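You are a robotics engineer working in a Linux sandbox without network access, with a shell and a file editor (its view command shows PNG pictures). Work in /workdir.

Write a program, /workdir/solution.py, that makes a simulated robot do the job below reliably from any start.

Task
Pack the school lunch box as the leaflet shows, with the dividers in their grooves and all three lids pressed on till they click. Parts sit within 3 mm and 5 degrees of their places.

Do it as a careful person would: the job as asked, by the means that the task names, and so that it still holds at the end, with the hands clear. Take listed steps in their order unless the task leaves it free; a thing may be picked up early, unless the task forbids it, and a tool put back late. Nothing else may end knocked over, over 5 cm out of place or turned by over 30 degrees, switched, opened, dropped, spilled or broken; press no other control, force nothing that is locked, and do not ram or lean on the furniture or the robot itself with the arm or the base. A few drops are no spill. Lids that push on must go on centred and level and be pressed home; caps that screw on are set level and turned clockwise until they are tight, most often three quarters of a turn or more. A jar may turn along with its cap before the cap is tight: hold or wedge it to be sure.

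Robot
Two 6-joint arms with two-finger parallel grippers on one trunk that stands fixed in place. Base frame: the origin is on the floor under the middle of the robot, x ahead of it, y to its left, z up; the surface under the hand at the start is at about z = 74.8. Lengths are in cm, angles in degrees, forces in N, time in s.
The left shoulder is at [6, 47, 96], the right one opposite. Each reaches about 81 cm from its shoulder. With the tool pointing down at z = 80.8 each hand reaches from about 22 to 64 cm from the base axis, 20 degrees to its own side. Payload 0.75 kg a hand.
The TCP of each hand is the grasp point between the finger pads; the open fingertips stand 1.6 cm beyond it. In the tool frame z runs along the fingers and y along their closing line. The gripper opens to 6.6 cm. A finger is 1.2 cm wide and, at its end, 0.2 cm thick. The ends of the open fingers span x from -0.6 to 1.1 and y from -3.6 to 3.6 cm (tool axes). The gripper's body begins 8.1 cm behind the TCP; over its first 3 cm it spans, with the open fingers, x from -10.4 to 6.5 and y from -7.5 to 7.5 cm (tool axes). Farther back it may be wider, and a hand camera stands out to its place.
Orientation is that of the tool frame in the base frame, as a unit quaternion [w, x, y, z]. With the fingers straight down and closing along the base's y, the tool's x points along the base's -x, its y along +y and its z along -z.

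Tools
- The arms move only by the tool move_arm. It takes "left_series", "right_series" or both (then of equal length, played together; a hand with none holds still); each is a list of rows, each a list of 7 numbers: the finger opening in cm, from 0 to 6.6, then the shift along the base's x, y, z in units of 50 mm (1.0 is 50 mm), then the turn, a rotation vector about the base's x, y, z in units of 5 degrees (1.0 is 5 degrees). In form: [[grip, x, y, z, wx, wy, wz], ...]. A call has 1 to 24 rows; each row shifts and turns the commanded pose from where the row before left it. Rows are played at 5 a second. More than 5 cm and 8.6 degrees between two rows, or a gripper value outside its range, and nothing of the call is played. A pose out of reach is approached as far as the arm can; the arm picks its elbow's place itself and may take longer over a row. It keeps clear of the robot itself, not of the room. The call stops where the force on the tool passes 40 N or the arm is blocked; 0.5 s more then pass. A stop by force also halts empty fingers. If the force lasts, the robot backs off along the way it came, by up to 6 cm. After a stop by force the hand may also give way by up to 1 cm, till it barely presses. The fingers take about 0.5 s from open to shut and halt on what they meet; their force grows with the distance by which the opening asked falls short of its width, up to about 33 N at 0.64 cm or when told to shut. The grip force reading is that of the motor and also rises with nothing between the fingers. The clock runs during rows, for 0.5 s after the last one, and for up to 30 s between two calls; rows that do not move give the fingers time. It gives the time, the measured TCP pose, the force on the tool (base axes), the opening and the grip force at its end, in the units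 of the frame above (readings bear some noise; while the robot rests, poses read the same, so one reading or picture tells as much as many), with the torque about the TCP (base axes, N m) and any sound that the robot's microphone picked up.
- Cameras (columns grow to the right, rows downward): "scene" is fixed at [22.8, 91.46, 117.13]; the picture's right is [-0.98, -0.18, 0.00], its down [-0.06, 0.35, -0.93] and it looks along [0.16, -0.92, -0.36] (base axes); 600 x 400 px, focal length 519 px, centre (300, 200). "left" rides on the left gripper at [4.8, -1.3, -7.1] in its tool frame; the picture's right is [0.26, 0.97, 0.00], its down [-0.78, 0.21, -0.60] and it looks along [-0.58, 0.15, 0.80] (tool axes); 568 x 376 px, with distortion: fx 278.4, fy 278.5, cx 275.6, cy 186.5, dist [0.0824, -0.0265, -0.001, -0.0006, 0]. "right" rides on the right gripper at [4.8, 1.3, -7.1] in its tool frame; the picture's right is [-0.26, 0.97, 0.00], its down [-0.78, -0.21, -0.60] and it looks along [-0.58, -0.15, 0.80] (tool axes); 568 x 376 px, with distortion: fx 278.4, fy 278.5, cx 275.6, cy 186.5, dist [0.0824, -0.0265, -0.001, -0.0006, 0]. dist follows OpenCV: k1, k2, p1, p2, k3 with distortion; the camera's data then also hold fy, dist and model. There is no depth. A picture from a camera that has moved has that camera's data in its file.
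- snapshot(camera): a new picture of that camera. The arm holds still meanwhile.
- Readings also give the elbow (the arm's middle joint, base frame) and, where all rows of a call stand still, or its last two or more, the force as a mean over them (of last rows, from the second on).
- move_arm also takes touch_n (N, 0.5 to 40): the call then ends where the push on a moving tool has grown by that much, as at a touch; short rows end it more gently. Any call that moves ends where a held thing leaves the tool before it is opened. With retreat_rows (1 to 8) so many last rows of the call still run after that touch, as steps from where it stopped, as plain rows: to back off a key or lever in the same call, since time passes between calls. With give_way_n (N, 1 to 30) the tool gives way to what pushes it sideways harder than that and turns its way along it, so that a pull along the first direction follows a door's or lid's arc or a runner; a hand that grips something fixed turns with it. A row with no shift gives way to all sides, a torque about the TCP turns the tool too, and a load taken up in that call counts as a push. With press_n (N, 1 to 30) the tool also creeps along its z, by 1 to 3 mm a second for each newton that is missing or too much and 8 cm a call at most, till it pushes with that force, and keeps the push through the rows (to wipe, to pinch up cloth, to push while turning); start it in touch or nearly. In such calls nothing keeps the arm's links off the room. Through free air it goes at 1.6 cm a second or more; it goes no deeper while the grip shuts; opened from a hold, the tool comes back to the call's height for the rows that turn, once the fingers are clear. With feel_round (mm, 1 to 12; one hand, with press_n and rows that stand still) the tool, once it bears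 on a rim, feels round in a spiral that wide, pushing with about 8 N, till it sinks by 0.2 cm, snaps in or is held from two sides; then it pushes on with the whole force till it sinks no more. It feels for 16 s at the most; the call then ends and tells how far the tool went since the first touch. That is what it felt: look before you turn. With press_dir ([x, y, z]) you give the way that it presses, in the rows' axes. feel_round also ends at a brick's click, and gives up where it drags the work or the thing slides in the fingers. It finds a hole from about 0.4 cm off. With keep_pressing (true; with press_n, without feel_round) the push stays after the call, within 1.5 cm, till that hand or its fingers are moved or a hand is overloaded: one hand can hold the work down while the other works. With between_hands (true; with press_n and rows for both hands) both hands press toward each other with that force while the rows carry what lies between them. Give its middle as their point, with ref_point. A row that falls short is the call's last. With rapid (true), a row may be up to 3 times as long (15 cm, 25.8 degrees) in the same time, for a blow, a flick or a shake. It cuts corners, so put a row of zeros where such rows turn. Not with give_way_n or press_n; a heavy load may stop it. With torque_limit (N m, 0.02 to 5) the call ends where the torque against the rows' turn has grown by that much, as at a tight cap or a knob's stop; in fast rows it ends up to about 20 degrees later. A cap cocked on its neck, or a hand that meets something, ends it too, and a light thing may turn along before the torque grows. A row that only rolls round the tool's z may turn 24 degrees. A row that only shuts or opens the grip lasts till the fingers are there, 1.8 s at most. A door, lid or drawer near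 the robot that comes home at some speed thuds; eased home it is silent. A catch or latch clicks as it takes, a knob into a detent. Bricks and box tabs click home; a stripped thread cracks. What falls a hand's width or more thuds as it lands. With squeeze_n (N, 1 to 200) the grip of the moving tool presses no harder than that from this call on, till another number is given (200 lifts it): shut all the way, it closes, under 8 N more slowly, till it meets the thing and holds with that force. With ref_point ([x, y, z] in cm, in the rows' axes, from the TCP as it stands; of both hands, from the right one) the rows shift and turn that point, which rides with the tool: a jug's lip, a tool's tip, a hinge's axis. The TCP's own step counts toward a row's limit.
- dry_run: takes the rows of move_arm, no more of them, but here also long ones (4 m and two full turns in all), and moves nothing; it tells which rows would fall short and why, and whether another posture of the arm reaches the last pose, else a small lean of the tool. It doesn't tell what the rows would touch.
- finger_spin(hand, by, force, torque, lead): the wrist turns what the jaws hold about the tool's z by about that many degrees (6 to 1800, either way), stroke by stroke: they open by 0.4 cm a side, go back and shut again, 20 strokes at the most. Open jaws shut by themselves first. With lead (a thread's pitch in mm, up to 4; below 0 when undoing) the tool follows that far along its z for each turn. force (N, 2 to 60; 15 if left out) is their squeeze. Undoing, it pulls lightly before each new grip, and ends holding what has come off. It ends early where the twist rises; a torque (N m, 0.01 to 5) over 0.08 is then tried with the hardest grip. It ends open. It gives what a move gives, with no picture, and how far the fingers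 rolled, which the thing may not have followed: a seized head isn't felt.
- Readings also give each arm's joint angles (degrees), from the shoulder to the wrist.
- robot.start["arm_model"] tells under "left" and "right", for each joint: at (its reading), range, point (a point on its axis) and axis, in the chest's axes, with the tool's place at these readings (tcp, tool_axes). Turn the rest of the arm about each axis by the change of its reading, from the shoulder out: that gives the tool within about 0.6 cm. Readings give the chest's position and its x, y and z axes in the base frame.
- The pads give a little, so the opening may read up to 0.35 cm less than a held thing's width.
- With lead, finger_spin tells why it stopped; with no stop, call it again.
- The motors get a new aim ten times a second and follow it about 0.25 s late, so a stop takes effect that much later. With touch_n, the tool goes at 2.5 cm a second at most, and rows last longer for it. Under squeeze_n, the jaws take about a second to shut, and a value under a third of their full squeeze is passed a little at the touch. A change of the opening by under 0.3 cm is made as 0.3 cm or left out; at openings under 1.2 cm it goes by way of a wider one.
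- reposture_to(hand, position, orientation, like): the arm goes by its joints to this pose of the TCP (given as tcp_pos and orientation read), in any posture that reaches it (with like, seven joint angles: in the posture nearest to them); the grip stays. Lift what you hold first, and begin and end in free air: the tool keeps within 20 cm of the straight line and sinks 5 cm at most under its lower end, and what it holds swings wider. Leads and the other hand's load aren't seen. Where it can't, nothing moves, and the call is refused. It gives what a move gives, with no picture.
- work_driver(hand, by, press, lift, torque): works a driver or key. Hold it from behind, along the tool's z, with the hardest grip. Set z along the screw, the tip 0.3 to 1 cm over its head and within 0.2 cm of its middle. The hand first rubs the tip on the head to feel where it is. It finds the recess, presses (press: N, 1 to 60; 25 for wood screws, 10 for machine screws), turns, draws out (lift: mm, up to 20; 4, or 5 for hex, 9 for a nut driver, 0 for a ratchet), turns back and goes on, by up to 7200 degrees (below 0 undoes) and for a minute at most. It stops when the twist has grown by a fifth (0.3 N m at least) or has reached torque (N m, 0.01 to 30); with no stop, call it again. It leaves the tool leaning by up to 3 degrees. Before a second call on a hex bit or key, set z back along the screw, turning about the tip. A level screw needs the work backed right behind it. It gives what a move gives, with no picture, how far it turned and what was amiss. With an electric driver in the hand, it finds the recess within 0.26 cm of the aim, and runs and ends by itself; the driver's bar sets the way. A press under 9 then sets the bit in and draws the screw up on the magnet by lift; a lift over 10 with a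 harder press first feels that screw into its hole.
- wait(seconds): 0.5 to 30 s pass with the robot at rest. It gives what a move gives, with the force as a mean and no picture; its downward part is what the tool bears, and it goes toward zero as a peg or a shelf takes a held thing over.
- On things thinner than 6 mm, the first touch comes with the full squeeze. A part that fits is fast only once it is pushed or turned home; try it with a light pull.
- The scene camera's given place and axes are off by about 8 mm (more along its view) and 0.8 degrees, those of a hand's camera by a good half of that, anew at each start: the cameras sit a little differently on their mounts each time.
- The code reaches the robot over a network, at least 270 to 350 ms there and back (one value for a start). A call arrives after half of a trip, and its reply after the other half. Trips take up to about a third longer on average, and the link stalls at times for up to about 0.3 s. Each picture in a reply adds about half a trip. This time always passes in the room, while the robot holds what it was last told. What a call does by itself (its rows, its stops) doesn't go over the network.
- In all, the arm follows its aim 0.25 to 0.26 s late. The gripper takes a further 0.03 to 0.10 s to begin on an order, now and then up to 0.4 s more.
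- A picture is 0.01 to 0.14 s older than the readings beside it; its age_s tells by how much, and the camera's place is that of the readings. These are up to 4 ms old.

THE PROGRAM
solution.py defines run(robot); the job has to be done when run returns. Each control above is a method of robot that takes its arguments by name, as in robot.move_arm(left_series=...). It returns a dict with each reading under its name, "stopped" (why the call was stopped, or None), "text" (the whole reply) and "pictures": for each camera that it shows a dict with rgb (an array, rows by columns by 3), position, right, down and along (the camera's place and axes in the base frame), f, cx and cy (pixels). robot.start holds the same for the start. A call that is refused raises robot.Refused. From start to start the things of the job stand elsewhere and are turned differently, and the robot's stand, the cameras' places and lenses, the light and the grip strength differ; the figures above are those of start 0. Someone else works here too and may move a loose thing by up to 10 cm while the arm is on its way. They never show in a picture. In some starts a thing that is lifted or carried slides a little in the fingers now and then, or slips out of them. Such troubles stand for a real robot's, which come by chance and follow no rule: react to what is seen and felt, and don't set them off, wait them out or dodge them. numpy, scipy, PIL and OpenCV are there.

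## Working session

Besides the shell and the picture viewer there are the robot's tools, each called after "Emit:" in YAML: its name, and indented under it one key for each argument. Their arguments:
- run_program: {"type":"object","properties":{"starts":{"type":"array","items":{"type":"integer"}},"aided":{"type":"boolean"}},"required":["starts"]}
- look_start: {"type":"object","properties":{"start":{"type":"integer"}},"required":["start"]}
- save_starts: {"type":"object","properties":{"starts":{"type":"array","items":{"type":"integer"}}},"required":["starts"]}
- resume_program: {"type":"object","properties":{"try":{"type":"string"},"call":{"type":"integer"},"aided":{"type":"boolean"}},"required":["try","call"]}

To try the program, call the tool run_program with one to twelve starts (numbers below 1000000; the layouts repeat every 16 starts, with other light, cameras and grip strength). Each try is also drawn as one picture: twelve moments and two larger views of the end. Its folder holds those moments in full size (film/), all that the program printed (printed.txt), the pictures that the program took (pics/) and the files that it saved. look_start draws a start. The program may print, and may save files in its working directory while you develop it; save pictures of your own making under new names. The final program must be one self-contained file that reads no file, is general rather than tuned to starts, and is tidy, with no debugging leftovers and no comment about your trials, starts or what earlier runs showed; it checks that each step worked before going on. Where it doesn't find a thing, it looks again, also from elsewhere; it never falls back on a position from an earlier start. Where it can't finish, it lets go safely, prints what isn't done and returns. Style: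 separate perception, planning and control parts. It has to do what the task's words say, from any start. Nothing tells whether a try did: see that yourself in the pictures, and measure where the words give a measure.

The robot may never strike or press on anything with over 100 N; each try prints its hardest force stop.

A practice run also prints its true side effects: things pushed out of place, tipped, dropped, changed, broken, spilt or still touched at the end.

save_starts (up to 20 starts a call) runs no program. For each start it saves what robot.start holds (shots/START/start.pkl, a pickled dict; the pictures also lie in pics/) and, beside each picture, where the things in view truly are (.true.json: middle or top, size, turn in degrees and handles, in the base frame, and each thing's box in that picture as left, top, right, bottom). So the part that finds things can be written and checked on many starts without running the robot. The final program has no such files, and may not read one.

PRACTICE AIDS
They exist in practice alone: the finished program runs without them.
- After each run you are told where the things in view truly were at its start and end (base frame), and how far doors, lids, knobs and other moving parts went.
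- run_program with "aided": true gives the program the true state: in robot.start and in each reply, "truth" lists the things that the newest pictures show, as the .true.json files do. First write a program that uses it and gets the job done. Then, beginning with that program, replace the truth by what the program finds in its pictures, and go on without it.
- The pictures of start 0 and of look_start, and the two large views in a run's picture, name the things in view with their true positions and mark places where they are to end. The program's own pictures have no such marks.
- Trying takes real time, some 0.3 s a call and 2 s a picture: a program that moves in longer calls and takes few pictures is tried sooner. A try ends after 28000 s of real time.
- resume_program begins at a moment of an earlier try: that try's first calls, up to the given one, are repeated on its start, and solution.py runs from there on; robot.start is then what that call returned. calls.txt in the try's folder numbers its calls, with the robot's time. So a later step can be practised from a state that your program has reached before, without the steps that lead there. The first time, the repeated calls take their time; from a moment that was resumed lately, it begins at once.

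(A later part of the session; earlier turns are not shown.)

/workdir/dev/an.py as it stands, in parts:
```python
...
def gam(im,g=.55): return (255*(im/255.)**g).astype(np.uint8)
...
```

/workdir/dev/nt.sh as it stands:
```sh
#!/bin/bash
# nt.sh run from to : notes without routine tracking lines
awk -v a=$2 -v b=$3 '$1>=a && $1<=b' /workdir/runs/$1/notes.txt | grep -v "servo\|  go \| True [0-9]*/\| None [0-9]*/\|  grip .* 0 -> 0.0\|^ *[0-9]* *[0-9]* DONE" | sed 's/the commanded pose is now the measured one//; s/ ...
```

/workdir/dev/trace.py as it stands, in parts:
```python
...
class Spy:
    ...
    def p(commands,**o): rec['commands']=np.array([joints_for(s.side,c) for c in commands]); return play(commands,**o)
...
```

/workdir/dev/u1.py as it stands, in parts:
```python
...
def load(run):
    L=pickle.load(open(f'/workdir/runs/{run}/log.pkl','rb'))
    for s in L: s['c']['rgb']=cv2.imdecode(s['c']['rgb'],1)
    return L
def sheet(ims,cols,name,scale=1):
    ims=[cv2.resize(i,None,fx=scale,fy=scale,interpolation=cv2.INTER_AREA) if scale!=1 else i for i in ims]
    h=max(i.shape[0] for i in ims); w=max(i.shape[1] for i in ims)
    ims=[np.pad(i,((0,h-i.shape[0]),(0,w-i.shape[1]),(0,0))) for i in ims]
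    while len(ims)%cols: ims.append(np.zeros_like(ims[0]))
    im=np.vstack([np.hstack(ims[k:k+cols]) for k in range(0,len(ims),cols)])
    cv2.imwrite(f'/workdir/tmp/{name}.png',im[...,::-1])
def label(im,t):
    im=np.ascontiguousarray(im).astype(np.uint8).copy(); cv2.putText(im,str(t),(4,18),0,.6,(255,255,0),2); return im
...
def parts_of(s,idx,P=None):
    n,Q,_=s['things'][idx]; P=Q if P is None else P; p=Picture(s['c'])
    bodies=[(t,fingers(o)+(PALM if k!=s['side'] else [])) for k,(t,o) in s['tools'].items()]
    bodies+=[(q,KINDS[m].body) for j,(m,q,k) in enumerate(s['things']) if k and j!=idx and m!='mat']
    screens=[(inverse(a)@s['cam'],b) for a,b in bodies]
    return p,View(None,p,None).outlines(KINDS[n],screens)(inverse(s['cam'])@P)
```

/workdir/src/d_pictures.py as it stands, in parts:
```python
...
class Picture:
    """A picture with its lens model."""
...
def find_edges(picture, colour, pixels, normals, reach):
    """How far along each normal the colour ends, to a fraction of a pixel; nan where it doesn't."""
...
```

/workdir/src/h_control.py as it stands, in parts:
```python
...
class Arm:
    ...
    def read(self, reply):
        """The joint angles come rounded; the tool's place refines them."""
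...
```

View /workdir/tmp/a.png

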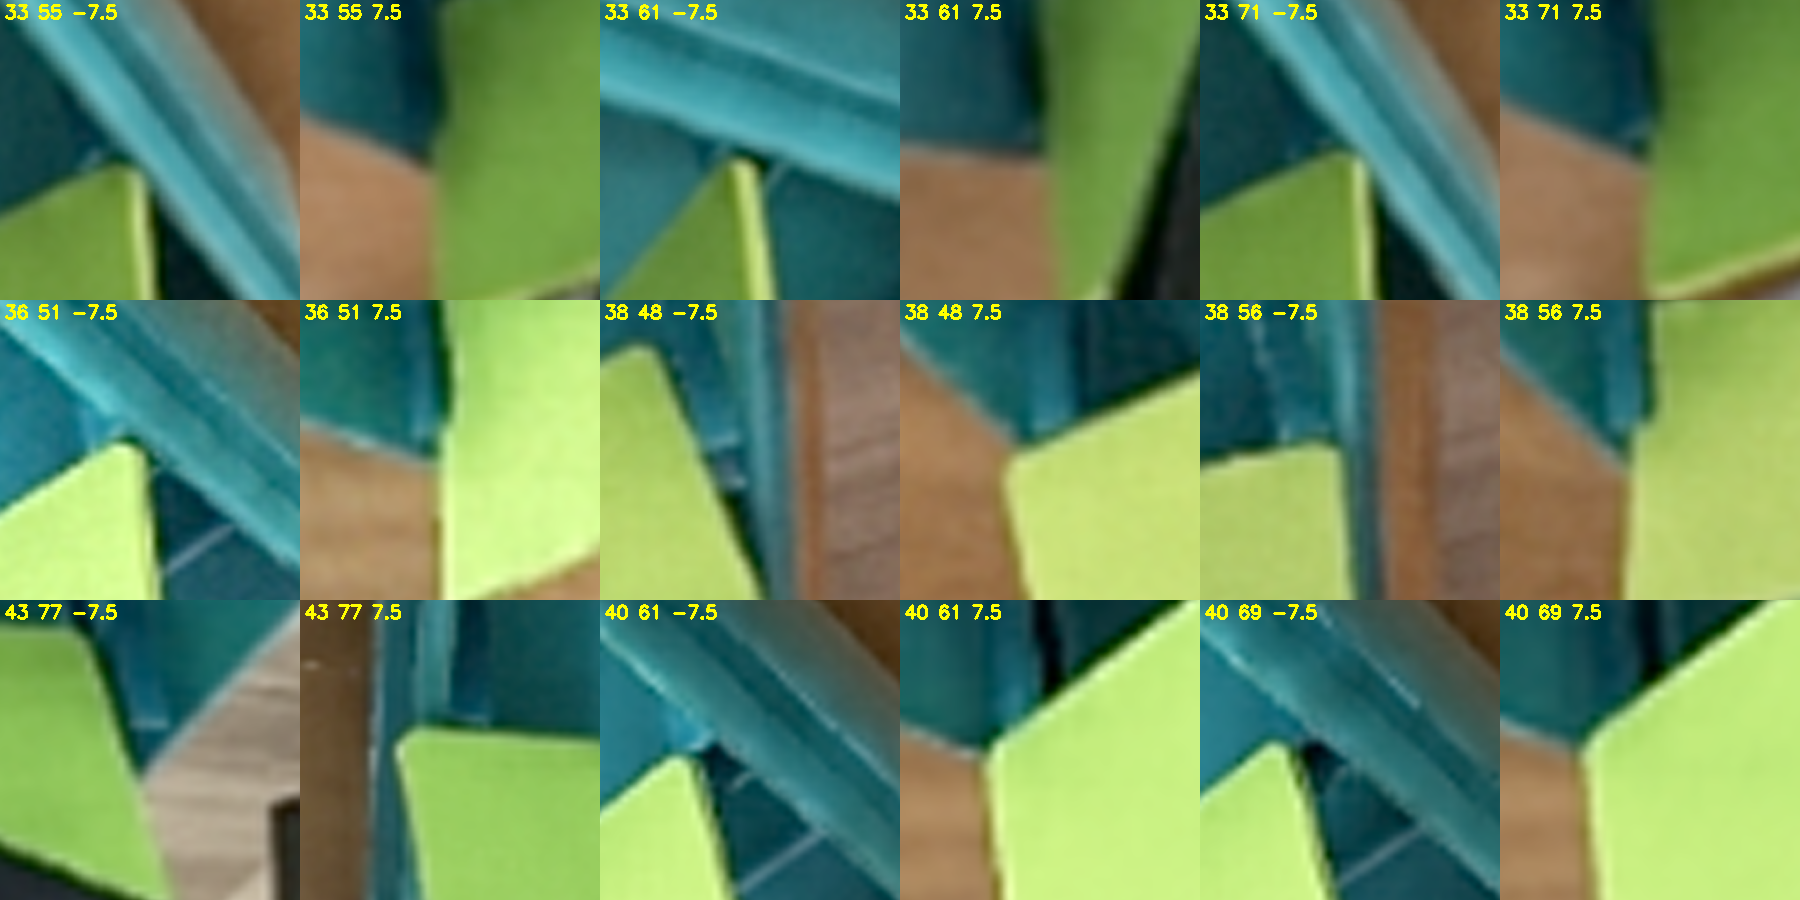

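```bash
cd /workdir && cat > dev/b6.py <<'E'
exec(open('/workdir/dev/u1.py').read())
ims=[]
L=load(sys.argv[1])
for i in map(int,sys.argv[2:]):
    s=L[i]; p=Picture(s['c']); k=1.6
    im=cv2.resize(gam(p.rgb,.75),None,fx=k,fy=k,interpolation=cv2.INTER_CUBIC)
    for idx in range(len(s['things'])):
        n,P,sg=s['things'][idx]
        if not sg or np.linalg.norm(P[:2,3]-s['things'][0][1][:2,3])>12: continue
        _,parts=parts_of(s,idx)
        for c,Q,x,nn in parts:
            e=find_edges(p,c,x,nn,3)
            for a,b in zip(x,e):
                cv2.circle(im,tuple(np.round(((a+.5)*k-.5)*8).astype(int).tolist()),12,(0,255,0) if abs(b)<1 else (255,255,0) if abs(b)<2 else (255,0,0),-1,cv2.LINE_AA,3)
    ims.append(label(im,i))
sheet(ims,2,'a')
E
python3 dev/b6.py 016_start38 45 46 59 60; sed -n 42,52p runs/016_start38/notes.txt | cut -c1-170; grep "offsets\|fingers" runs/016_start38/notes.txt
```

```text
  63   246    #42 l long divider True 71/71 v0.47 true [-1.95 37.34  5.2 ] foot 3.1 y3 t0 est [-3.24 38.44  5.05] y-86.8 t0.5
  63   246 slot_in left goal[0.   3.6  0.33]
  67   264    #43 l long divider True 72/72 v0.48 true [ 0.55  3.09 11.1 ] foot 8.3 y90 t6 est [ 0.28  3.04 10.88] y-1.4 t5.7
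  67   264    #44 r long divider True 90/90 v1.28 true [ 0.55  3.09 11.1 ] foot 8.3 y90 t6 est [ 0.52  3.02 11.06] y-1.2 t6.0
  68   268    #45 l long divider True 73/73 v0.49 true [0.06 3.6  8.  ] foot 5.3 y90 t5 est [0.09 3.61 7.99] y-0.3 t5.4
  68   268    #46 r long divider True 86/86 v1.29 true [0.06 3.6  8.  ] foot 5.3 y90 t5 est [0.1  3.62 8.02] y-0.3 t5.4
  68   268    servo [ 0.01  0.03  0.13  0.36  0.34 -0.34]
  69   272    go left err [ 0.1  -0.07  0.54] [2.5, -4.3, 0.8]
  71   280    #47 l long divider True 72/72 v0.48 true [0.36 3.49 5.8 ] foot 2.8 y91 t7 est [0.32 3.59 5.41] y0.2 t1.3
  71   280    #48 r long divider True 80/81 v1.26 true [0.36 3.49 5.8 ] foot 2.8 y91 t7 est [0.36 3.44 5.73] y0.3 t7.0
  71   280 !! slot_in Trouble('the long divider missed its grooves')
   7    26  fingers True [ 0.03 -0.01  0.15 -0.03  0.23 -0.06]
   8    30 offsets [ 0.12 -0.36  0.31 -0.63  0.95  2.99] true [46.2, 3.8] 0 est [45.79  3.86] -1.1
  13    51  fingers True [-0.11  0.02 -0.63 -0.04 -0.51 -0.35]
  14    56 offsets [ 0.16  0.05  0.35 -0.92  0.8  -1.93] true [46.2, 3.8] 0 est [45.86  3.76] -0.6
```

View /workdir/tmp/a.png

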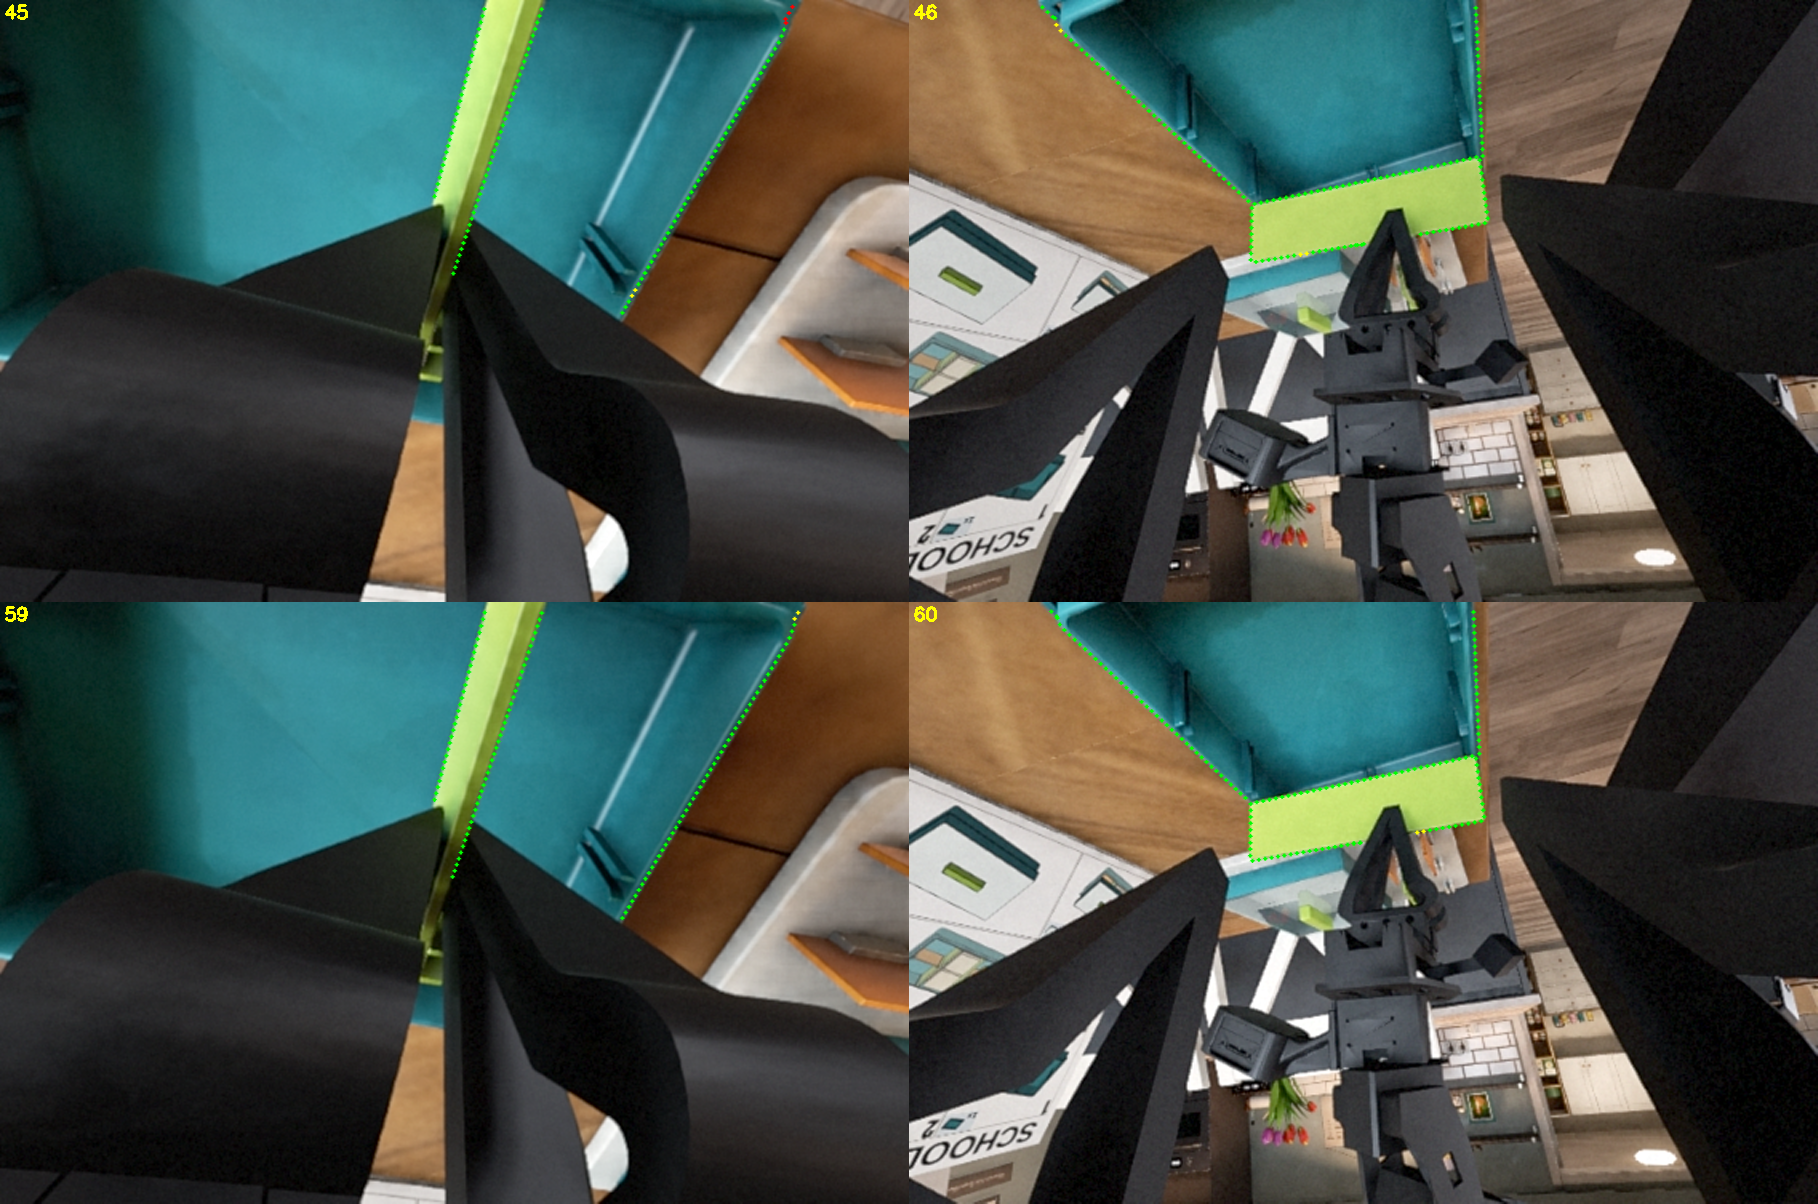

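```bash
cd /workdir && bash dev/nt.sh 016_start42 40 260 200 | head -80
```

```text
 40 173 found True []
 40 173 move_to sandwich P[ 55. -26. 76.] <right c0.8 at[0.29 0. ] y0 l10 t0,0>
 40 173 take sandwich <right c0.8 at[0.29 0. ] y0 l10 t0,0>
 47 197 grip right 0 -> 4.56 4.7
 48 199 set_down right goal[ 55. -26. 76.] 2.0
 59 231 drag P[42. -2.9 74.8]
 66 251 grip right 0 -> 0.65 33.6
 73 276 INSPECT lunch box true [41.7, -3.1] -1 est [42.16 -2.98] -0.5
 73 276 take long divider <left c2.6 at[-2.21 0. ] y0 l25 t0,0>
 75 283 #43 adopt long divider m1.03 [39.83 29.4 76. ] y-90 t0 [39.7, 28.8, 78.0]
 81 298 grip left 0 -> 0.19 33.0
 82 301 slot_in left goal[0. 3.6 0.33]
 96 353 LETGO long divider fall 0.00 true [0.03 3.8 2.6 ] foot 0.5 y89 t0 est [0.18 3.77 2.7 ] y-0.0 t0.3
 103 374 INSPECT long divider true [0.03 3.8 2.4 ] foot 0.4 y89 t0 est [0.17 3.85 2.26] y0.2 t0.3
 103 374 PRINT Going on after a mishap: the long divider can't be reached.
 103 374 drag P[45. -0.81 74.8 ]
 110 396 grip left 0 -> 0.65 33.2
 117 417 INSPECT lunch box true [44.5, -1.3] -1 est [44.95 -1.05] -0.2
 117 417 take long divider <left c6.8 at[ 2.4 -0. ] y180 l35 t0,0>
 119 424 #67 adopt long divider m0.93 [44.12 29.81 76. ] y-90 t0 [44.0, 29.2, 78.0]
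 119 424 take long divider <left c6.8 at[ 3.9 -0. ] y180 l35 t0,0>
 123 439 #68 adopt long divider m1.04 [44.12 29.89 76. ] y-89 t0 [44.0, 29.2, 78.0]
 127 450 grip left 0 -> 0.19 32.9
 128 452 slot_in left goal[ 0. -3.6 0.33]
 139 495 LETGO long divider fall 0.00 true [-0.1 -3.9 2.6] foot 0.6 y-91 t0 est [ 0. -3.68 2.66] y179.7 t0.4
 146 517 INSPECT long divider true [-0.1 -3.9 2.4] foot 0.4 y-90 t0 est [ 0.03 -3.69 2.45] y-180.0 t0.3
 146 517 take short divider <left c1.5 at[0.08 0. ] y0 l20 t180,180>
 148 523 #86 l lunch box False 43/89 v0.49 
 152 534 grip left 0 -> 0.19 33.3
 153 537 slot_in left goal[0. 7.12 0.33]
 164 580 LETGO short divider fall 0.00 true [0.1 7.2 2.6] foot 0.6 y-1 t0 est [-0.06 7.62 2.5 ] y-90.2 t0.3
 172 606 INSPECT short divider true [0.1 7.1 2.4] foot 0.4 y0 t0 est [0.08 7.64 2.44] y-90.1 t0.3
 172 606 take short divider <left c1.6 at[-0.01 0. ] y0 l25 t0,180>
 176 621 #101 l long divider False 21/92 v0.74 
 179 629 grip left 0 -> 0.19 32.9
 180 631 #102 l long divider False 29/97 v0.74 
 180 631 slot_in left goal[0. 7.12 0.33]
 189 668 #109 l long divider False 38/91 v0.75 
 190 672 LETGO short divider fall 0.00 true [-0.03 7.2 2.5 ] foot 0.4 y0 t0 est [0.06 7.27 2.58] y-89.6 t0.4
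 198 698 INSPECT short divider true [-0.03 7.2 2.4 ] foot 0.4 y0 t0 est [0.14 7.29 2.4 ] y-89.4 t0.2
 198 698 PRINT Going on after a mishap: the short divider can't be reached.
 198 698 drag P[42. -9.47 74.8 ]
 207 725 grip left 0 -> 0.65 32.7
 214 748 INSPECT lunch box true [41.7, -9.9] 0 est [42.32 -9.58] 0.4
 214 748 PRINT Going on after a mishap: the short divider can't be reached.
 214 748 drag P[42. -6.58 74.8 ]
 221 769 grip right 0 -> 0.65 33.5
 229 796 INSPECT lunch box true [41.3, -7.0] -1 est [41.82 -6.68] -0.7
 229 796 PRINT Going on after a mishap: the short divider can't be reached.
 229 796 drag P[45. -7.68 74.8 ]
 235 815 grip right 0 -> 0.65 33.3
 243 842 INSPECT lunch box true [44.2, -8.0] -1 est [44.8 -7.66] -0.5
 243 842 PRINT Going on after a mishap: the short divider can't be reached.
 243 842 drag P[48. -9.66 74.8 ]
 250 864 grip right 0 -> 0.65 32.9
 258 891 INSPECT lunch box true [47.2, -10.1] 0 est [47.89 -9.76] -0.0
 258 891 PRINT Going on after a mishap: the short divider can't be reached.
 258 891 drag P[46. -4.76 74.8 ]
```

```bash
cd /workdir && bash dev/nt.sh 016_start40 300 380 200 | head -60; bash dev/nt.sh 016_start41 300 320 260
```

```text
 300 1050 !! slot_in Trouble('the short divider missed its grooves')
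 300 1050 PRINT Going on after a mishap: the short divider missed its grooves.
 300 1050 slot_in left goal[ 0. -7.12 0.33]
 309 1085 !! slot_in Trouble('the short divider missed its grooves')
 309 1085 PRINT Going on after a mishap: the short divider missed its grooves.
 309 1085 slot_in left goal[ 0. -7.12 0.33]
 318 1122 LETGO short divider fall 0.00 true [ 0.1 -7.1 2.5] foot 0.4 y0 t2 est [ 0.12 -7.11 2.52] y-90.0 t0.9
 326 1145 INSPECT short divider true [ 0.1 -7.2 2.4] foot 0.4 y0 t0 est [ 0.15 -7.08 2.4 ] y-90.1 t0.1
 326 1145 move_to yellow pot P[ 48.5 -36. 76. ] <right c0.0 at[0.45 0. ] y0 l-0 t30,15>
 326 1145 take yellow pot <right c0.0 at[0.45 0. ] y0 l-0 t30,15>
 333 1186 grip right 0 -> 5.03 32.1
 334 1189 set_down right goal[ 48.5 -36. 76. ] 2.0
 341 1208 move_to purple pot P[ 36.5 -35. 76. ] <right c0.2 at[0.25 0. ] y0 l10 t0,15>
 341 1208 take purple pot <right c0.2 at[0.25 0. ] y0 l10 t0,15>
 348 1255 grip right 0 -> 5.32 33.2
 349 1258 set_down right goal[ 36.5 -35. 76. ] 2.0
 356 1279 move_to purple pot lid P[31.5 16. 74.8] <right c7.0 at[-0.29 0. ] y0 l35 t-75,75>
 356 1279 take purple pot lid <right c7.0 at[-0.29 0. ] y0 l35 t-75,75>
 365 1331 grip right 0 -> 5.56 32.6
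 366 1334 set_down right goal[31.5 16. 74.8] 2.0
 376 1364 PRINT Going on after a mishap: the freezer block can't be reached.
 376 1364 PRINT Going on after a mishap: the sandwich is in the way and can't be set aside.
 376 1364 PRINT Going on after a mishap: the sandwich is in the way and can't be set aside.
 376 1364 PRINT Going on after a mishap: the sandwich is in the way and can't be set aside.
 376 1364 PRINT Going on after a mishap: the sandwich is in the way and can't be set aside.
 376 1364 PRINT Going on after a mishap: the sandwich is in the way and can't be set aside.
 376 1364 PRINT Going on after a mishap: the sandwich is in the way and can't be set aside.
 376 1364 PRINT Going on after a mishap: the sandwich is in the way and can't be set aside.
 376 1364 PRINT Going on after a mishap: the sandwich is in the way and can't be set aside.
 376 1364 PRINT Going on after a mishap: the sandwich is in the way and can't be set aside.
 376 1364 PRINT Going on after a mishap: the sandwich is in the way and can't be set aside.
 376 1364 PRINT Going on after a mishap: the sandwich is in the way and can't be set aside.
 376 1364 PRINT Going on after a mishap: the sandwich is in the way and can't be set aside.
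 376 1364 PRINT Going on after a mishap: the sandwich is in the way and can't be set aside.
 376 1364 PRINT Going on after a mishap: the sandwich is in the way and can't be set aside.
 376 1364 PRINT Going on after a mishap: the sandwich is in the way and can't be set aside.
 376 1364 PRINT Going on after a mishap: the sandwich is in the way and can't be set aside.
 376 1364 PRINT Going on after a mishap: the sandwich is in the way and can't be set aside.
 376 1364 PRINT Going on after a mishap: the sandwich is in the way and can't be set aside.
 376 1364 PRINT Going on after a mishap: the sandwich is in the way and can't be set aside.
 376 1364 PRINT Going on after a mishap: the sandwich is in the way and can't be set aside.
 376 1364 PRINT Giving up: the freezer block can't be put in its place.
 377 1400 PRINT Not done: freezer block, sandwich, sandwich, purple pot, yellow pot, purple pot lid, yellow pot lid, muffin, satsuma, box lid.
 377 1400 END real 1858 cpu 231 pictures 261
 301 1092 REPLY right hand out of reach, approached as far as the arm can: row 19 (row 19: the arm would meet the robot's body; short by 0.0 cm and 3.0 degrees)
 302 1093 REPLY right hand out of reach, approached as far as the arm can: row 1 (row 1: the arm would meet the robot's body; short by 0.0 cm and 3.0 degrees)
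 303 1094 REPLY right hand out of reach, approached as far as the arm can: row 1 (row 1: the arm would meet the robot's body; short by 0.0 cm and 3.0 degrees)
 304 1095 REPLY right hand out of reach, approached as far as the arm can: row 1 (row 1: the arm would meet the robot's body; short by 0.0 cm and 3.0 degrees)
 305 1096 REPLY right hand out of reach, approached as far as the arm can: row 1 (row 1: the arm would meet the robot's body; short by 0.1 cm and 3.0 degrees)
 306 1097 REPLY right hand out of reach, approached as far as the arm can: row 1 (row 1: the arm would meet the robot's body; short by 0.0 cm and 8.0 degrees)
 310 1118 REPLY right hand out of reach, approached as far as the arm can: row 17 (row 17: the arm would meet the robot's body; short by 0.0 cm and 3.0 degrees)
 311 1119 REPLY right hand out of reach, approached as far as the arm can: row 2 (row 2: the arm would meet the robot's body; short by 0.1 cm and 3.0 degrees)
 312 1120 REPLY right hand out of reach, approached as far as the arm can: row 1 (row 1: the arm would meet the robot's body; short by 0.0 cm and 3.0 degrees)
 313 1121 REPLY right hand out of reach, approached as far as the arm can: row 1 (row 1: the arm would meet the robot's body; short by 0.0 cm and 3.0 degrees)
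 314 1122 REPLY right hand out of reach, approached as far as the arm can: row 1 (row 1: the arm would meet the robot's body; short by 0.0 cm and 3.0 degrees)
 315 1123 REPLY stopped in row 1 (right hand): the force on the tool passed its limit at 40 N (the readings are from after the stop); 
 315 1123 grip right 0 -> 2.4 26.5
 316 1125 REPLY heard: thud, thud
 316 1125 !! take Trouble("the purple pot isn't where it should be")
 316 1125 PRINT Going on after a mishap: the purple pot isn't where it should be.
 316 1125 look_around [purple pot] [ 30.49 -37.11 75.49]
 317 1126 REPLY right hand out of reach, approached as far as the arm can: row 1 (row 1: the arm would meet the robot's body; short by 0.6 cm and 4.0 degrees)
 317 1126 anchor P[ 26.98 -36.25 80.15]
 317 1126 !! anchor Refused('it found no way there; nothing moved')
 317 1126 !! look_around Refused('it found no way there; nothing moved')
 317 1126 PRINT Giving up: it found no way there; nothing moved.
 318 1127 REPLY right hand out of reach, approached as far as the arm can: row 2 (row 2: the arm would meet the robot's body; short by 0.5 cm and 0.0 degrees)
 318 1127 anchor P[ 26.45 -36.11 76.17]
 318 1127 !! anchor Refused('it found no way there; nothing moved')
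 318 1127 Traceback (most recent call last):
 318 1127 END real 1150 cpu 76 pictures 160
```

```bash
cd /workdir && awk '$1>=160 && $1<=176' runs/016_start42/notes.txt | sed 's/  */ /g' | cut -c1-170; python3 dev/b6.py 016_start42 95 96 98 99
```

```text
 163 576 #95 l short divider True 50/53 v0.46 true [-0.02 7. 5. ] foot 2.9 y0 t0 est [-0.01 7.65 4.91] y-90.4 t0.2
 163 576 #95 l long divider None 54/97 v0.78 
 163 576 #96 r short divider True 20/20 v0.43 true [-0.12 7. 5. ] foot 2.9 y0 t0 est [0.01 7.6 4.9 ] y-90.1 t0.1
 164 580 LETGO short divider fall 0.00 true [0.1 7.2 2.6] foot 0.6 y-1 t0 est [-0.06 7.62 2.5 ] y-90.2 t0.3
 172 606 INSPECT short divider true [0.1 7.1 2.4] foot 0.4 y0 t0 est [0.08 7.64 2.44] y-90.1 t0.3
 172 606 take short divider <left c1.6 at[-0.01 0. ] y0 l25 t0,180>
 175 618 #100 l long divider None 76/117 v1.16 
 176 621 #101 l long divider False 21/92 v0.74 
```

View /workdir/tmp/a.png

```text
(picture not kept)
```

```bash
cd /workdir && cat src/c_belief.py src/d_pictures.py
```

```text
# =============================================================================
# Perception: what is believed about the arms and the things
# =============================================================================
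def carry_step(source, target):
    """The matrix that restates a small step of one pose as a step of another."""
    relative = inverse(target) @ source
    rotation = relative[:3, :3]
    result = np.zeros((6, 6))
    result[:3, :3] = result[3:, 3:] = rotation
    result[:3, 3:] = np.cross(relative[:3, 3], rotation.T).T * DEG
    return result


class Belief:
    """An extended Kalman filter over a tree of frames, six numbers to each."""

    def __init__(self):
        self.frames = []
        self.covariance = np.zeros((0, 0))

    def add(self, frame, sigmas):
        size = len(self.covariance)
        self.frames.append(frame)
        self.covariance = np.pad(self.covariance, (0, 6))
        self.covariance[size:, size:] = np.diag(np.square(sigmas))
        return slice(size, size + 6)

    def doubt(self, frame, sigmas):
        """The frame may have moved by about that much along and about its own axes."""
        self.covariance[frame.slot, frame.slot] += np.diag(np.square(sigmas))

    def reset(self, frame, parent, local, sigmas):
        """Forget all about a frame and begin anew."""
        self.covariance[frame.slot] = self.covariance[:, frame.slot] = 0
        frame.parent, frame.local = parent, local
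        self.doubt(frame, sigmas)

    def fade(self, frame, keep, sigmas):
        """Let a frame's local pose decay toward none at all."""
        frame.local = nudge(keep * step_of(frame.local))
        self.covariance[frame.slot] *= keep
        self.covariance[:, frame.slot] *= keep
        self.doubt(frame, np.sqrt(1 - keep ** 2) * np.asarray(sigmas))

    def attach(self, frame, parent):
        """From now on the frame rides with that parent; None is the room."""
        at = frame.pose
        rows = frame.sensitivity(at) - (parent.sensitivity(at) if parent else 0)
        self.covariance[frame.slot] = rows @ self.covariance
        self.covariance[:, frame.slot] = self.covariance @ rows.T
        frame.parent, frame.local = parent, inverse(parent.pose) @ at if parent else at

    def relative(self, frame, viewer):
        """How the state's errors move a frame as seen from another, or in the room."""
        at = frame.pose
        return frame.sensitivity(at) - (viewer.sensitivity(at) if viewer else 0)

    def spread(self, frame, viewer=None):
        rows = self.relative(frame, viewer)
        return rows @ self.covariance @ rows.T

    def surprise(self, rows, misfit, noise):
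        return misfit @ np.linalg.solve(rows @ self.covariance @ rows.T + noise, misfit)

    def update(self, rows, misfit, noise):
        shared = self.covariance @ rows.T
        gain = np.linalg.solve(rows @ shared + noise, shared.T).T
        step = gain @ misfit
        covariance = self.covariance - gain @ shared.T
        self.covariance = (covariance + covariance.T) / 2 + np.diag((0.03 * step) ** 2)
        for frame in self.frames:
            frame.correct(step[frame.slot])


class Frame:
    """An uncertain pose, relative to a parent frame or to the room."""

    def __init__(self, belief, parent, local, sigmas):
        self.belief, self.parent, self.local = belief, parent, local
        self.slot = belief.add(self, sigmas)

    @property
    def pose(self):
        return self.parent.pose @ self.local if self.parent else self.local

    def sensitivity(self, at):
        """How the state's errors move a pose that rides with this frame."""
        rows = self.parent.sensitivity(at) if self.parent else np.zeros((6, len(self.belief.covariance)))
        rows[:, self.slot] += carry_step(self.pose, at)
        return rows

    def correct(self, step):
        self.local = self.local @ nudge(step)


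class Flange:
    """The frame at an arm's end: its joints' readings are off by unknown angles."""

    def __init__(self, belief, side):
        self.belief, self.side = belief, side
        self.readings, self.offsets = np.zeros(6), np.zeros(6)
        self.slot = belief.add(self, [0.9, 0.7, 0.7, 2.5, 2.0, 4.0])

    @property
    def pose(self):
        return tool_at(self.side, self.readings + self.offsets)

    def sensitivity(self, at):
        _, points, axes = chain(self.side, self.readings + self.offsets)
        rows = np.zeros((6, len(self.belief.covariance)))
        rows[:3, self.slot] = at[:3, :3].T @ np.cross(axes, at[:3, 3] - points).T * DEG
        rows[3:, self.slot] = at[:3, :3].T @ axes.T
        return rows

    def correct(self, step):
        self.offsets = self.offsets + step


def camera_mount(side):
    """The hand camera's nominal pose in the tool frame."""
    sign = 1 if side == "left" else -1
    right, along = np.array([0.2565 * sign, 0.9665, 0.0]), np.array([-0.5762, 0.153 * sign, 0.8028])
    along /= np.linalg.norm(along)
    right = (right - along * (right @ along)) / np.linalg.norm(right)
    return pose([4.8, -1.3 * sign, -7.05], np.stack([right, np.cross(along, right), along], 1))


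class Hand:
    """Where a hand's fingers and camera truly are, given its arm's readings."""
    FLEX = [0.07, 0.07, 0.07, 0.12, 0.12, 0.12]

    def __init__(self, belief, side):
        self.belief, self.side = belief, side
        self.flange = Flange(belief, side)
        self.flex = Frame(belief, self.flange, np.eye(4), self.FLEX)
        self.tool = Frame(belief, self.flex, np.eye(4), [0.1, 0.1, 0.15, 0.2, 0.2, 0.2])
        self.camera = Frame(belief, self.tool, camera_mount(side), [0.35, 0.35, 0.5, 0.4, 0.4, 0.4])
        self.opening = OPEN
        self.held = None

    def read(self, readings):
        """Take in the joint angles as the motors report them."""
        travel = np.linalg.norm(readings - self.flange.readings)
        self.belief.fade(self.flex, np.exp(-travel / 60), self.FLEX)
        self.flange.readings = readings

    def readings_for(self, tool):
        """What the joints will read when the tool truly is at a pose."""
        flange = tool @ inverse(self.flex.local @ self.tool.local)
        return joints_for(self.side, flange) - self.flange.offsets


# =============================================================================
# Perception: fitting outlines to pictures
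# =============================================================================
class Colour:
    """A soft test of hue, saturation and brightness: each rises, holds and falls over four values."""

    def __init__(self, hue, saturation, brightness):
        self.limits = [hue] + [tuple(limits) + (300, 301)[:4 - len(limits)] for limits in (saturation, brightness)]

    def __call__(self, hsv):
        middle = np.mean(self.limits[0])
        hue = wrap(hsv[..., 0] - middle) + middle
        hue, saturation, brightness = [np.interp(value, limits, [0, 1, 1, 0]) for value, limits
                                       in zip((hue, hsv[..., 1], hsv[..., 2]), self.limits)]
        return np.maximum(hue, np.interp(hsv[..., 1], [0.05, 0.12], [1, 0])) * saturation * brightness


class Picture:
    """A picture with its lens model."""

    def __init__(self, data):
        self.data = data
        self.rgb = np.asarray(data["rgb"])[..., :3].astype(np.float32)
        self.size = np.array(self.rgb.shape[1::-1])
        self.focal = np.array([data["f"], data.get("fy", data["f"])], float)
        self.centre = np.array([data["cx"], data["cy"]], float) - 0.5
        self.lens = np.array(data.get("dist", np.zeros(5)), float)
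        u, _, vt = np.linalg.svd(np.stack([data["right"], data["down"], data["along"]], 1))
        self.given = pose(data["position"], u @ vt)
        smooth = cv2.GaussianBlur(self.rgb, (0, 0), 0.8)
        self.hsv, self.tones = cv2.cvtColor(smooth, cv2.COLOR_RGB2HSV), np.sqrt(smooth)
        self.masks = {}

    def pixels(self, points):
        """Where points in the camera's frame show."""
        flat = points[..., :2] / np.maximum(points[..., 2:], 0.05)
        x, y = flat[..., 0], flat[..., 1]
        k1, k2, p1, p2, _ = self.lens
        r2 = np.minimum(x * x + y * y, 2.5)
        gain = 1 + k1 * r2 + k2 * r2 * r2
        bent = np.stack([x * gain + 2 * p1 * x * y + p2 * (r2 + 2 * x * x),
                         y * gain + 2 * p2 * x * y + p1 * (r2 + 2 * y * y)], -1)
        return bent * self.focal + self.centre

    def rays(self, pixels):
        """Directions in the camera's frame, of unit depth."""
        flat = (np.asarray(pixels, float) - self.centre) / self.focal
        depth = np.ones_like(flat[..., :1])
        for _ in range(4):
            flat = flat + (pixels - self.pixels(np.concatenate([flat, depth], -1))) / self.focal / 1.04
        return np.concatenate([flat, depth], -1)

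    def inside(self, pixels, margin=3):
        return ((pixels > margin) & (pixels < self.size - 1 - margin)).all(-1)

    def mask(self, colour):
        if colour not in self.masks:
            self.masks[colour] = colour(self.hsv).astype(np.float32)
        return self.masks[colour]


def sample(image, pixels):
    """An image's values between its pixels."""
    spots = pixels.reshape(len(pixels), -1, 2).astype(np.float32)
    values = cv2.remap(image, spots[..., 0], spots[..., 1], cv2.INTER_LINEAR, borderMode=cv2.BORDER_REPLICATE)
    return values.reshape(pixels.shape[:-1] + image.shape[2:])


def hidden(rays, depths, screens):
    """Which rays meet a screen before that depth. A screen is (the camera's pose in its frame, solids)."""
    result = np.zeros(rays.shape[:-1], bool)
    for camera, solids in screens:
        directions = rays @ camera[:3, :3].T
        for solid in solids:
            result |= solid.entry(camera[:3, 3], directions) < depths
    return result


def silhouette(picture, solids, seen, spacing=4.0):
    """Evenly spaced points on the solids' outlines, and the outlines' directions there."""
    points, tangents = [np.zeros((0, 3))], [np.zeros((0, 3))]
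    for solid in solids:
        corners = apply(seen, solid.corners)
        flat = corners[:, :2] / np.maximum(corners[:, 2:], 0.5)
        order = cv2.convexHull(flat.astype(np.float32), returnPoints=False).ravel()
        a, b = order, np.roll(order, -1)
        ahead = (corners[a, 2] > 0.5) & (corners[b, 2] > 0.5)
        if not ahead.any():
            continue
        a, b = a[ahead], b[ahead]
        lengths = np.linalg.norm(flat[a] - flat[b], axis=1) * picture.focal[0]
        ends = np.cumsum(lengths)
        at = np.arange(spacing / 2, min(ends[-1], 2e4), spacing)
        edge = np.searchsorted(ends, at)
        share = 1 - (ends[edge] - at) / lengths[edge]
        a, b = a[edge], b[edge]
        share = share * corners[a, 2] / (share * corners[a, 2] + (1 - share) * corners[b, 2])
        tangents.append(solid.corners[b] - solid.corners[a])
        points.append(solid.corners[a] + share[:, None] * tangents[-1])
    return np.vstack(points), np.vstack(tangents)


def in_view(picture, points, tangents, solids, seen, screens, margin=3):
    """Those outline points that nothing hides, with their pixels and outward normals."""
    ahead = apply(seen, points)
    pixels = picture.pixels(ahead)
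    along = picture.pixels(apply(seen, points + 1e-3 * tangents)) - pixels
    normals = np.c_[along[:, 1], -along[:, 0]] / (np.linalg.norm(along, axis=1, keepdims=True) + 1e-12)
    keep = np.flatnonzero(picture.inside(pixels, margin))
    beyond = picture.rays(pixels[keep, None] + normals[keep, None] * np.array([[0.7], [3.0]]))
    keep = keep[~hidden(beyond, np.inf, [(inverse(seen), solids)]).any(1)]
    around = picture.rays(pixels[keep, None] + 4 * np.array([[1, 0], [-1, 0], [0, 1], [0, -1]]))
    keep = keep[~hidden(around, ahead[keep, 2:] - 0.15, screens).any(1)]
    return points[keep], pixels[keep], normals[keep]


def find_edges(picture, colour, pixels, normals, reach):
    """How far along each normal the colour ends, to a fraction of a pixel; nan where it doesn't."""
    offsets = np.arange(-reach - 3, reach + 3.01)
    line = pixels[:, None] + normals[:, None] * offsets[:, None]
    like, tones = sample(picture.mask(colour), line), sample(picture.tones, line)
    inner, outer = np.maximum(like[:, :-6], like[:, 1:-5]), np.minimum(like[:, 6:], like[:, 5:-1])
    step = np.linalg.norm(tones[:, 1:-5] + tones[:, 2:-4] - tones[:, 5:-1] - tones[:, 4:-2], axis=-1) / 2
    score = step / (step + 1.2) * np.sqrt(inner) * (1 - 0.65 * outer)
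    best = np.argmax(score * (1 - 0.35 * np.abs(offsets[3:-3]) / reach), 1)
    edge = offsets[3:-3][best]
    across = np.arange(-3, 3.01, 0.5)
    beside = np.c_[-normals[:, 1], normals[:, 0]][:, None, None] * np.array([[-1.2], [0], [1.2]])
    for _ in range(2):
        line = pixels[:, None] + normals[:, None] * (edge[:, None] + across)[..., None]
        shades = sample(picture.rgb, line[:, :, None] + beside).mean(2)
        near, far = shades[:, 1:4].mean(1, keepdims=True), shades[:, -4:-1].mean(1, keepdims=True)
        cover = ((shades - far) * (near - far)).sum(-1) / (((near - far) ** 2).sum(-1) + 1e-6)
        edge = edge + np.clip(np.clip(cover, 0, 1)[:, 2:-2].sum(1) / 2 - 2.25, -1, 1)
    return np.where(score[np.arange(len(best)), best] > 0.25, edge, np.nan)


def edge_slopes(picture, seen, points, normals):
    """How far outline points move along their normals for a step of the pose."""
    pixels = picture.pixels(apply(seen, points))
    moved = [picture.pixels(apply(seen @ nudge(1e-3 * step), points)) for step in np.eye(6)]
    return np.stack([((other - pixels) * normals).sum(1) * 1e3 for other in moved], 1)


class Fit:
    """The pose, in the camera's frame, at which outlines best lie on the edges of their colours.

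    outlines(pose) lists a colour, points, pixels and normals for each part in view."""

    def __init__(self, picture, outlines, guess, spread):
        self.pose, self.expected, self.matched = guess, 0, 0
        self.information, self.pull = np.zeros((6, 6)), np.zeros(6)
        parts = outlines(guess)
        if sum(len(part[1]) for part in parts) < 8:
            return
        slopes = np.vstack([edge_slopes(picture, guess, points, normals) for _, points, _, normals in parts])
        widest = 2.5 * np.sqrt(np.percentile(((slopes @ spread) * slopes).sum(1), 80))
        prior = np.linalg.inv(spread)
        for reach in [r for r in (36, 26, 18, 12, 8) if r < 1.4 * widest] + [6, 4, 3, 3]:
            self.refine(picture, parts, reach, prior, step_of(inverse(guess) @ self.pose))
            parts = outlines(self.pose)

    def refine(self, picture, parts, reach, prior, so_far):
        self.expected, self.matched = sum(len(part[1]) for part in parts), 0
        if self.expected < 8:
            return
        edges = np.concatenate([find_edges(picture, colour, pixels, normals, reach)
                                for colour, _, pixels, normals in parts])
        slopes = np.vstack([edge_slopes(picture, self.pose, points, normals) for _, points, _, normals in parts])
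        slopes, edges = slopes[np.isfinite(edges)], edges[np.isfinite(edges)]
        step, scale = np.zeros(6), max(reach / 4, 0.75)
        for tolerance in np.array([3, 3, 1, 1, 1, 1]) * scale:
            weights = 0.3 / scale ** 2 / (1 + ((edges - slopes @ step) / tolerance) ** 2) ** 2
            self.information = slopes.T @ (slopes * weights[:, None])
            step = np.linalg.solve(self.information + prior, slopes.T @ (weights * edges) - prior @ so_far)
        misses = edges - slopes @ step
        self.pose, self.pull = self.pose @ nudge(step), slopes.T @ (weights * misses)
        self.matched = int((np.abs(misses) < 1.5).sum())

    @property
    def share(self):
        return self.matched / max(self.expected, 1)

    def measurement(self, guess):
        """Rows and values of unit noise that measure the step from a guess to the true pose."""
        values, vectors = np.linalg.eigh(self.information)
        roots, vectors = np.sqrt(values[values > 1e-4]), vectors[:, values > 1e-4]
        rows = (vectors * roots).T
        return rows, rows @ step_of(inverse(guess) @ self.pose) + vectors.T @ self.pull / roots
```

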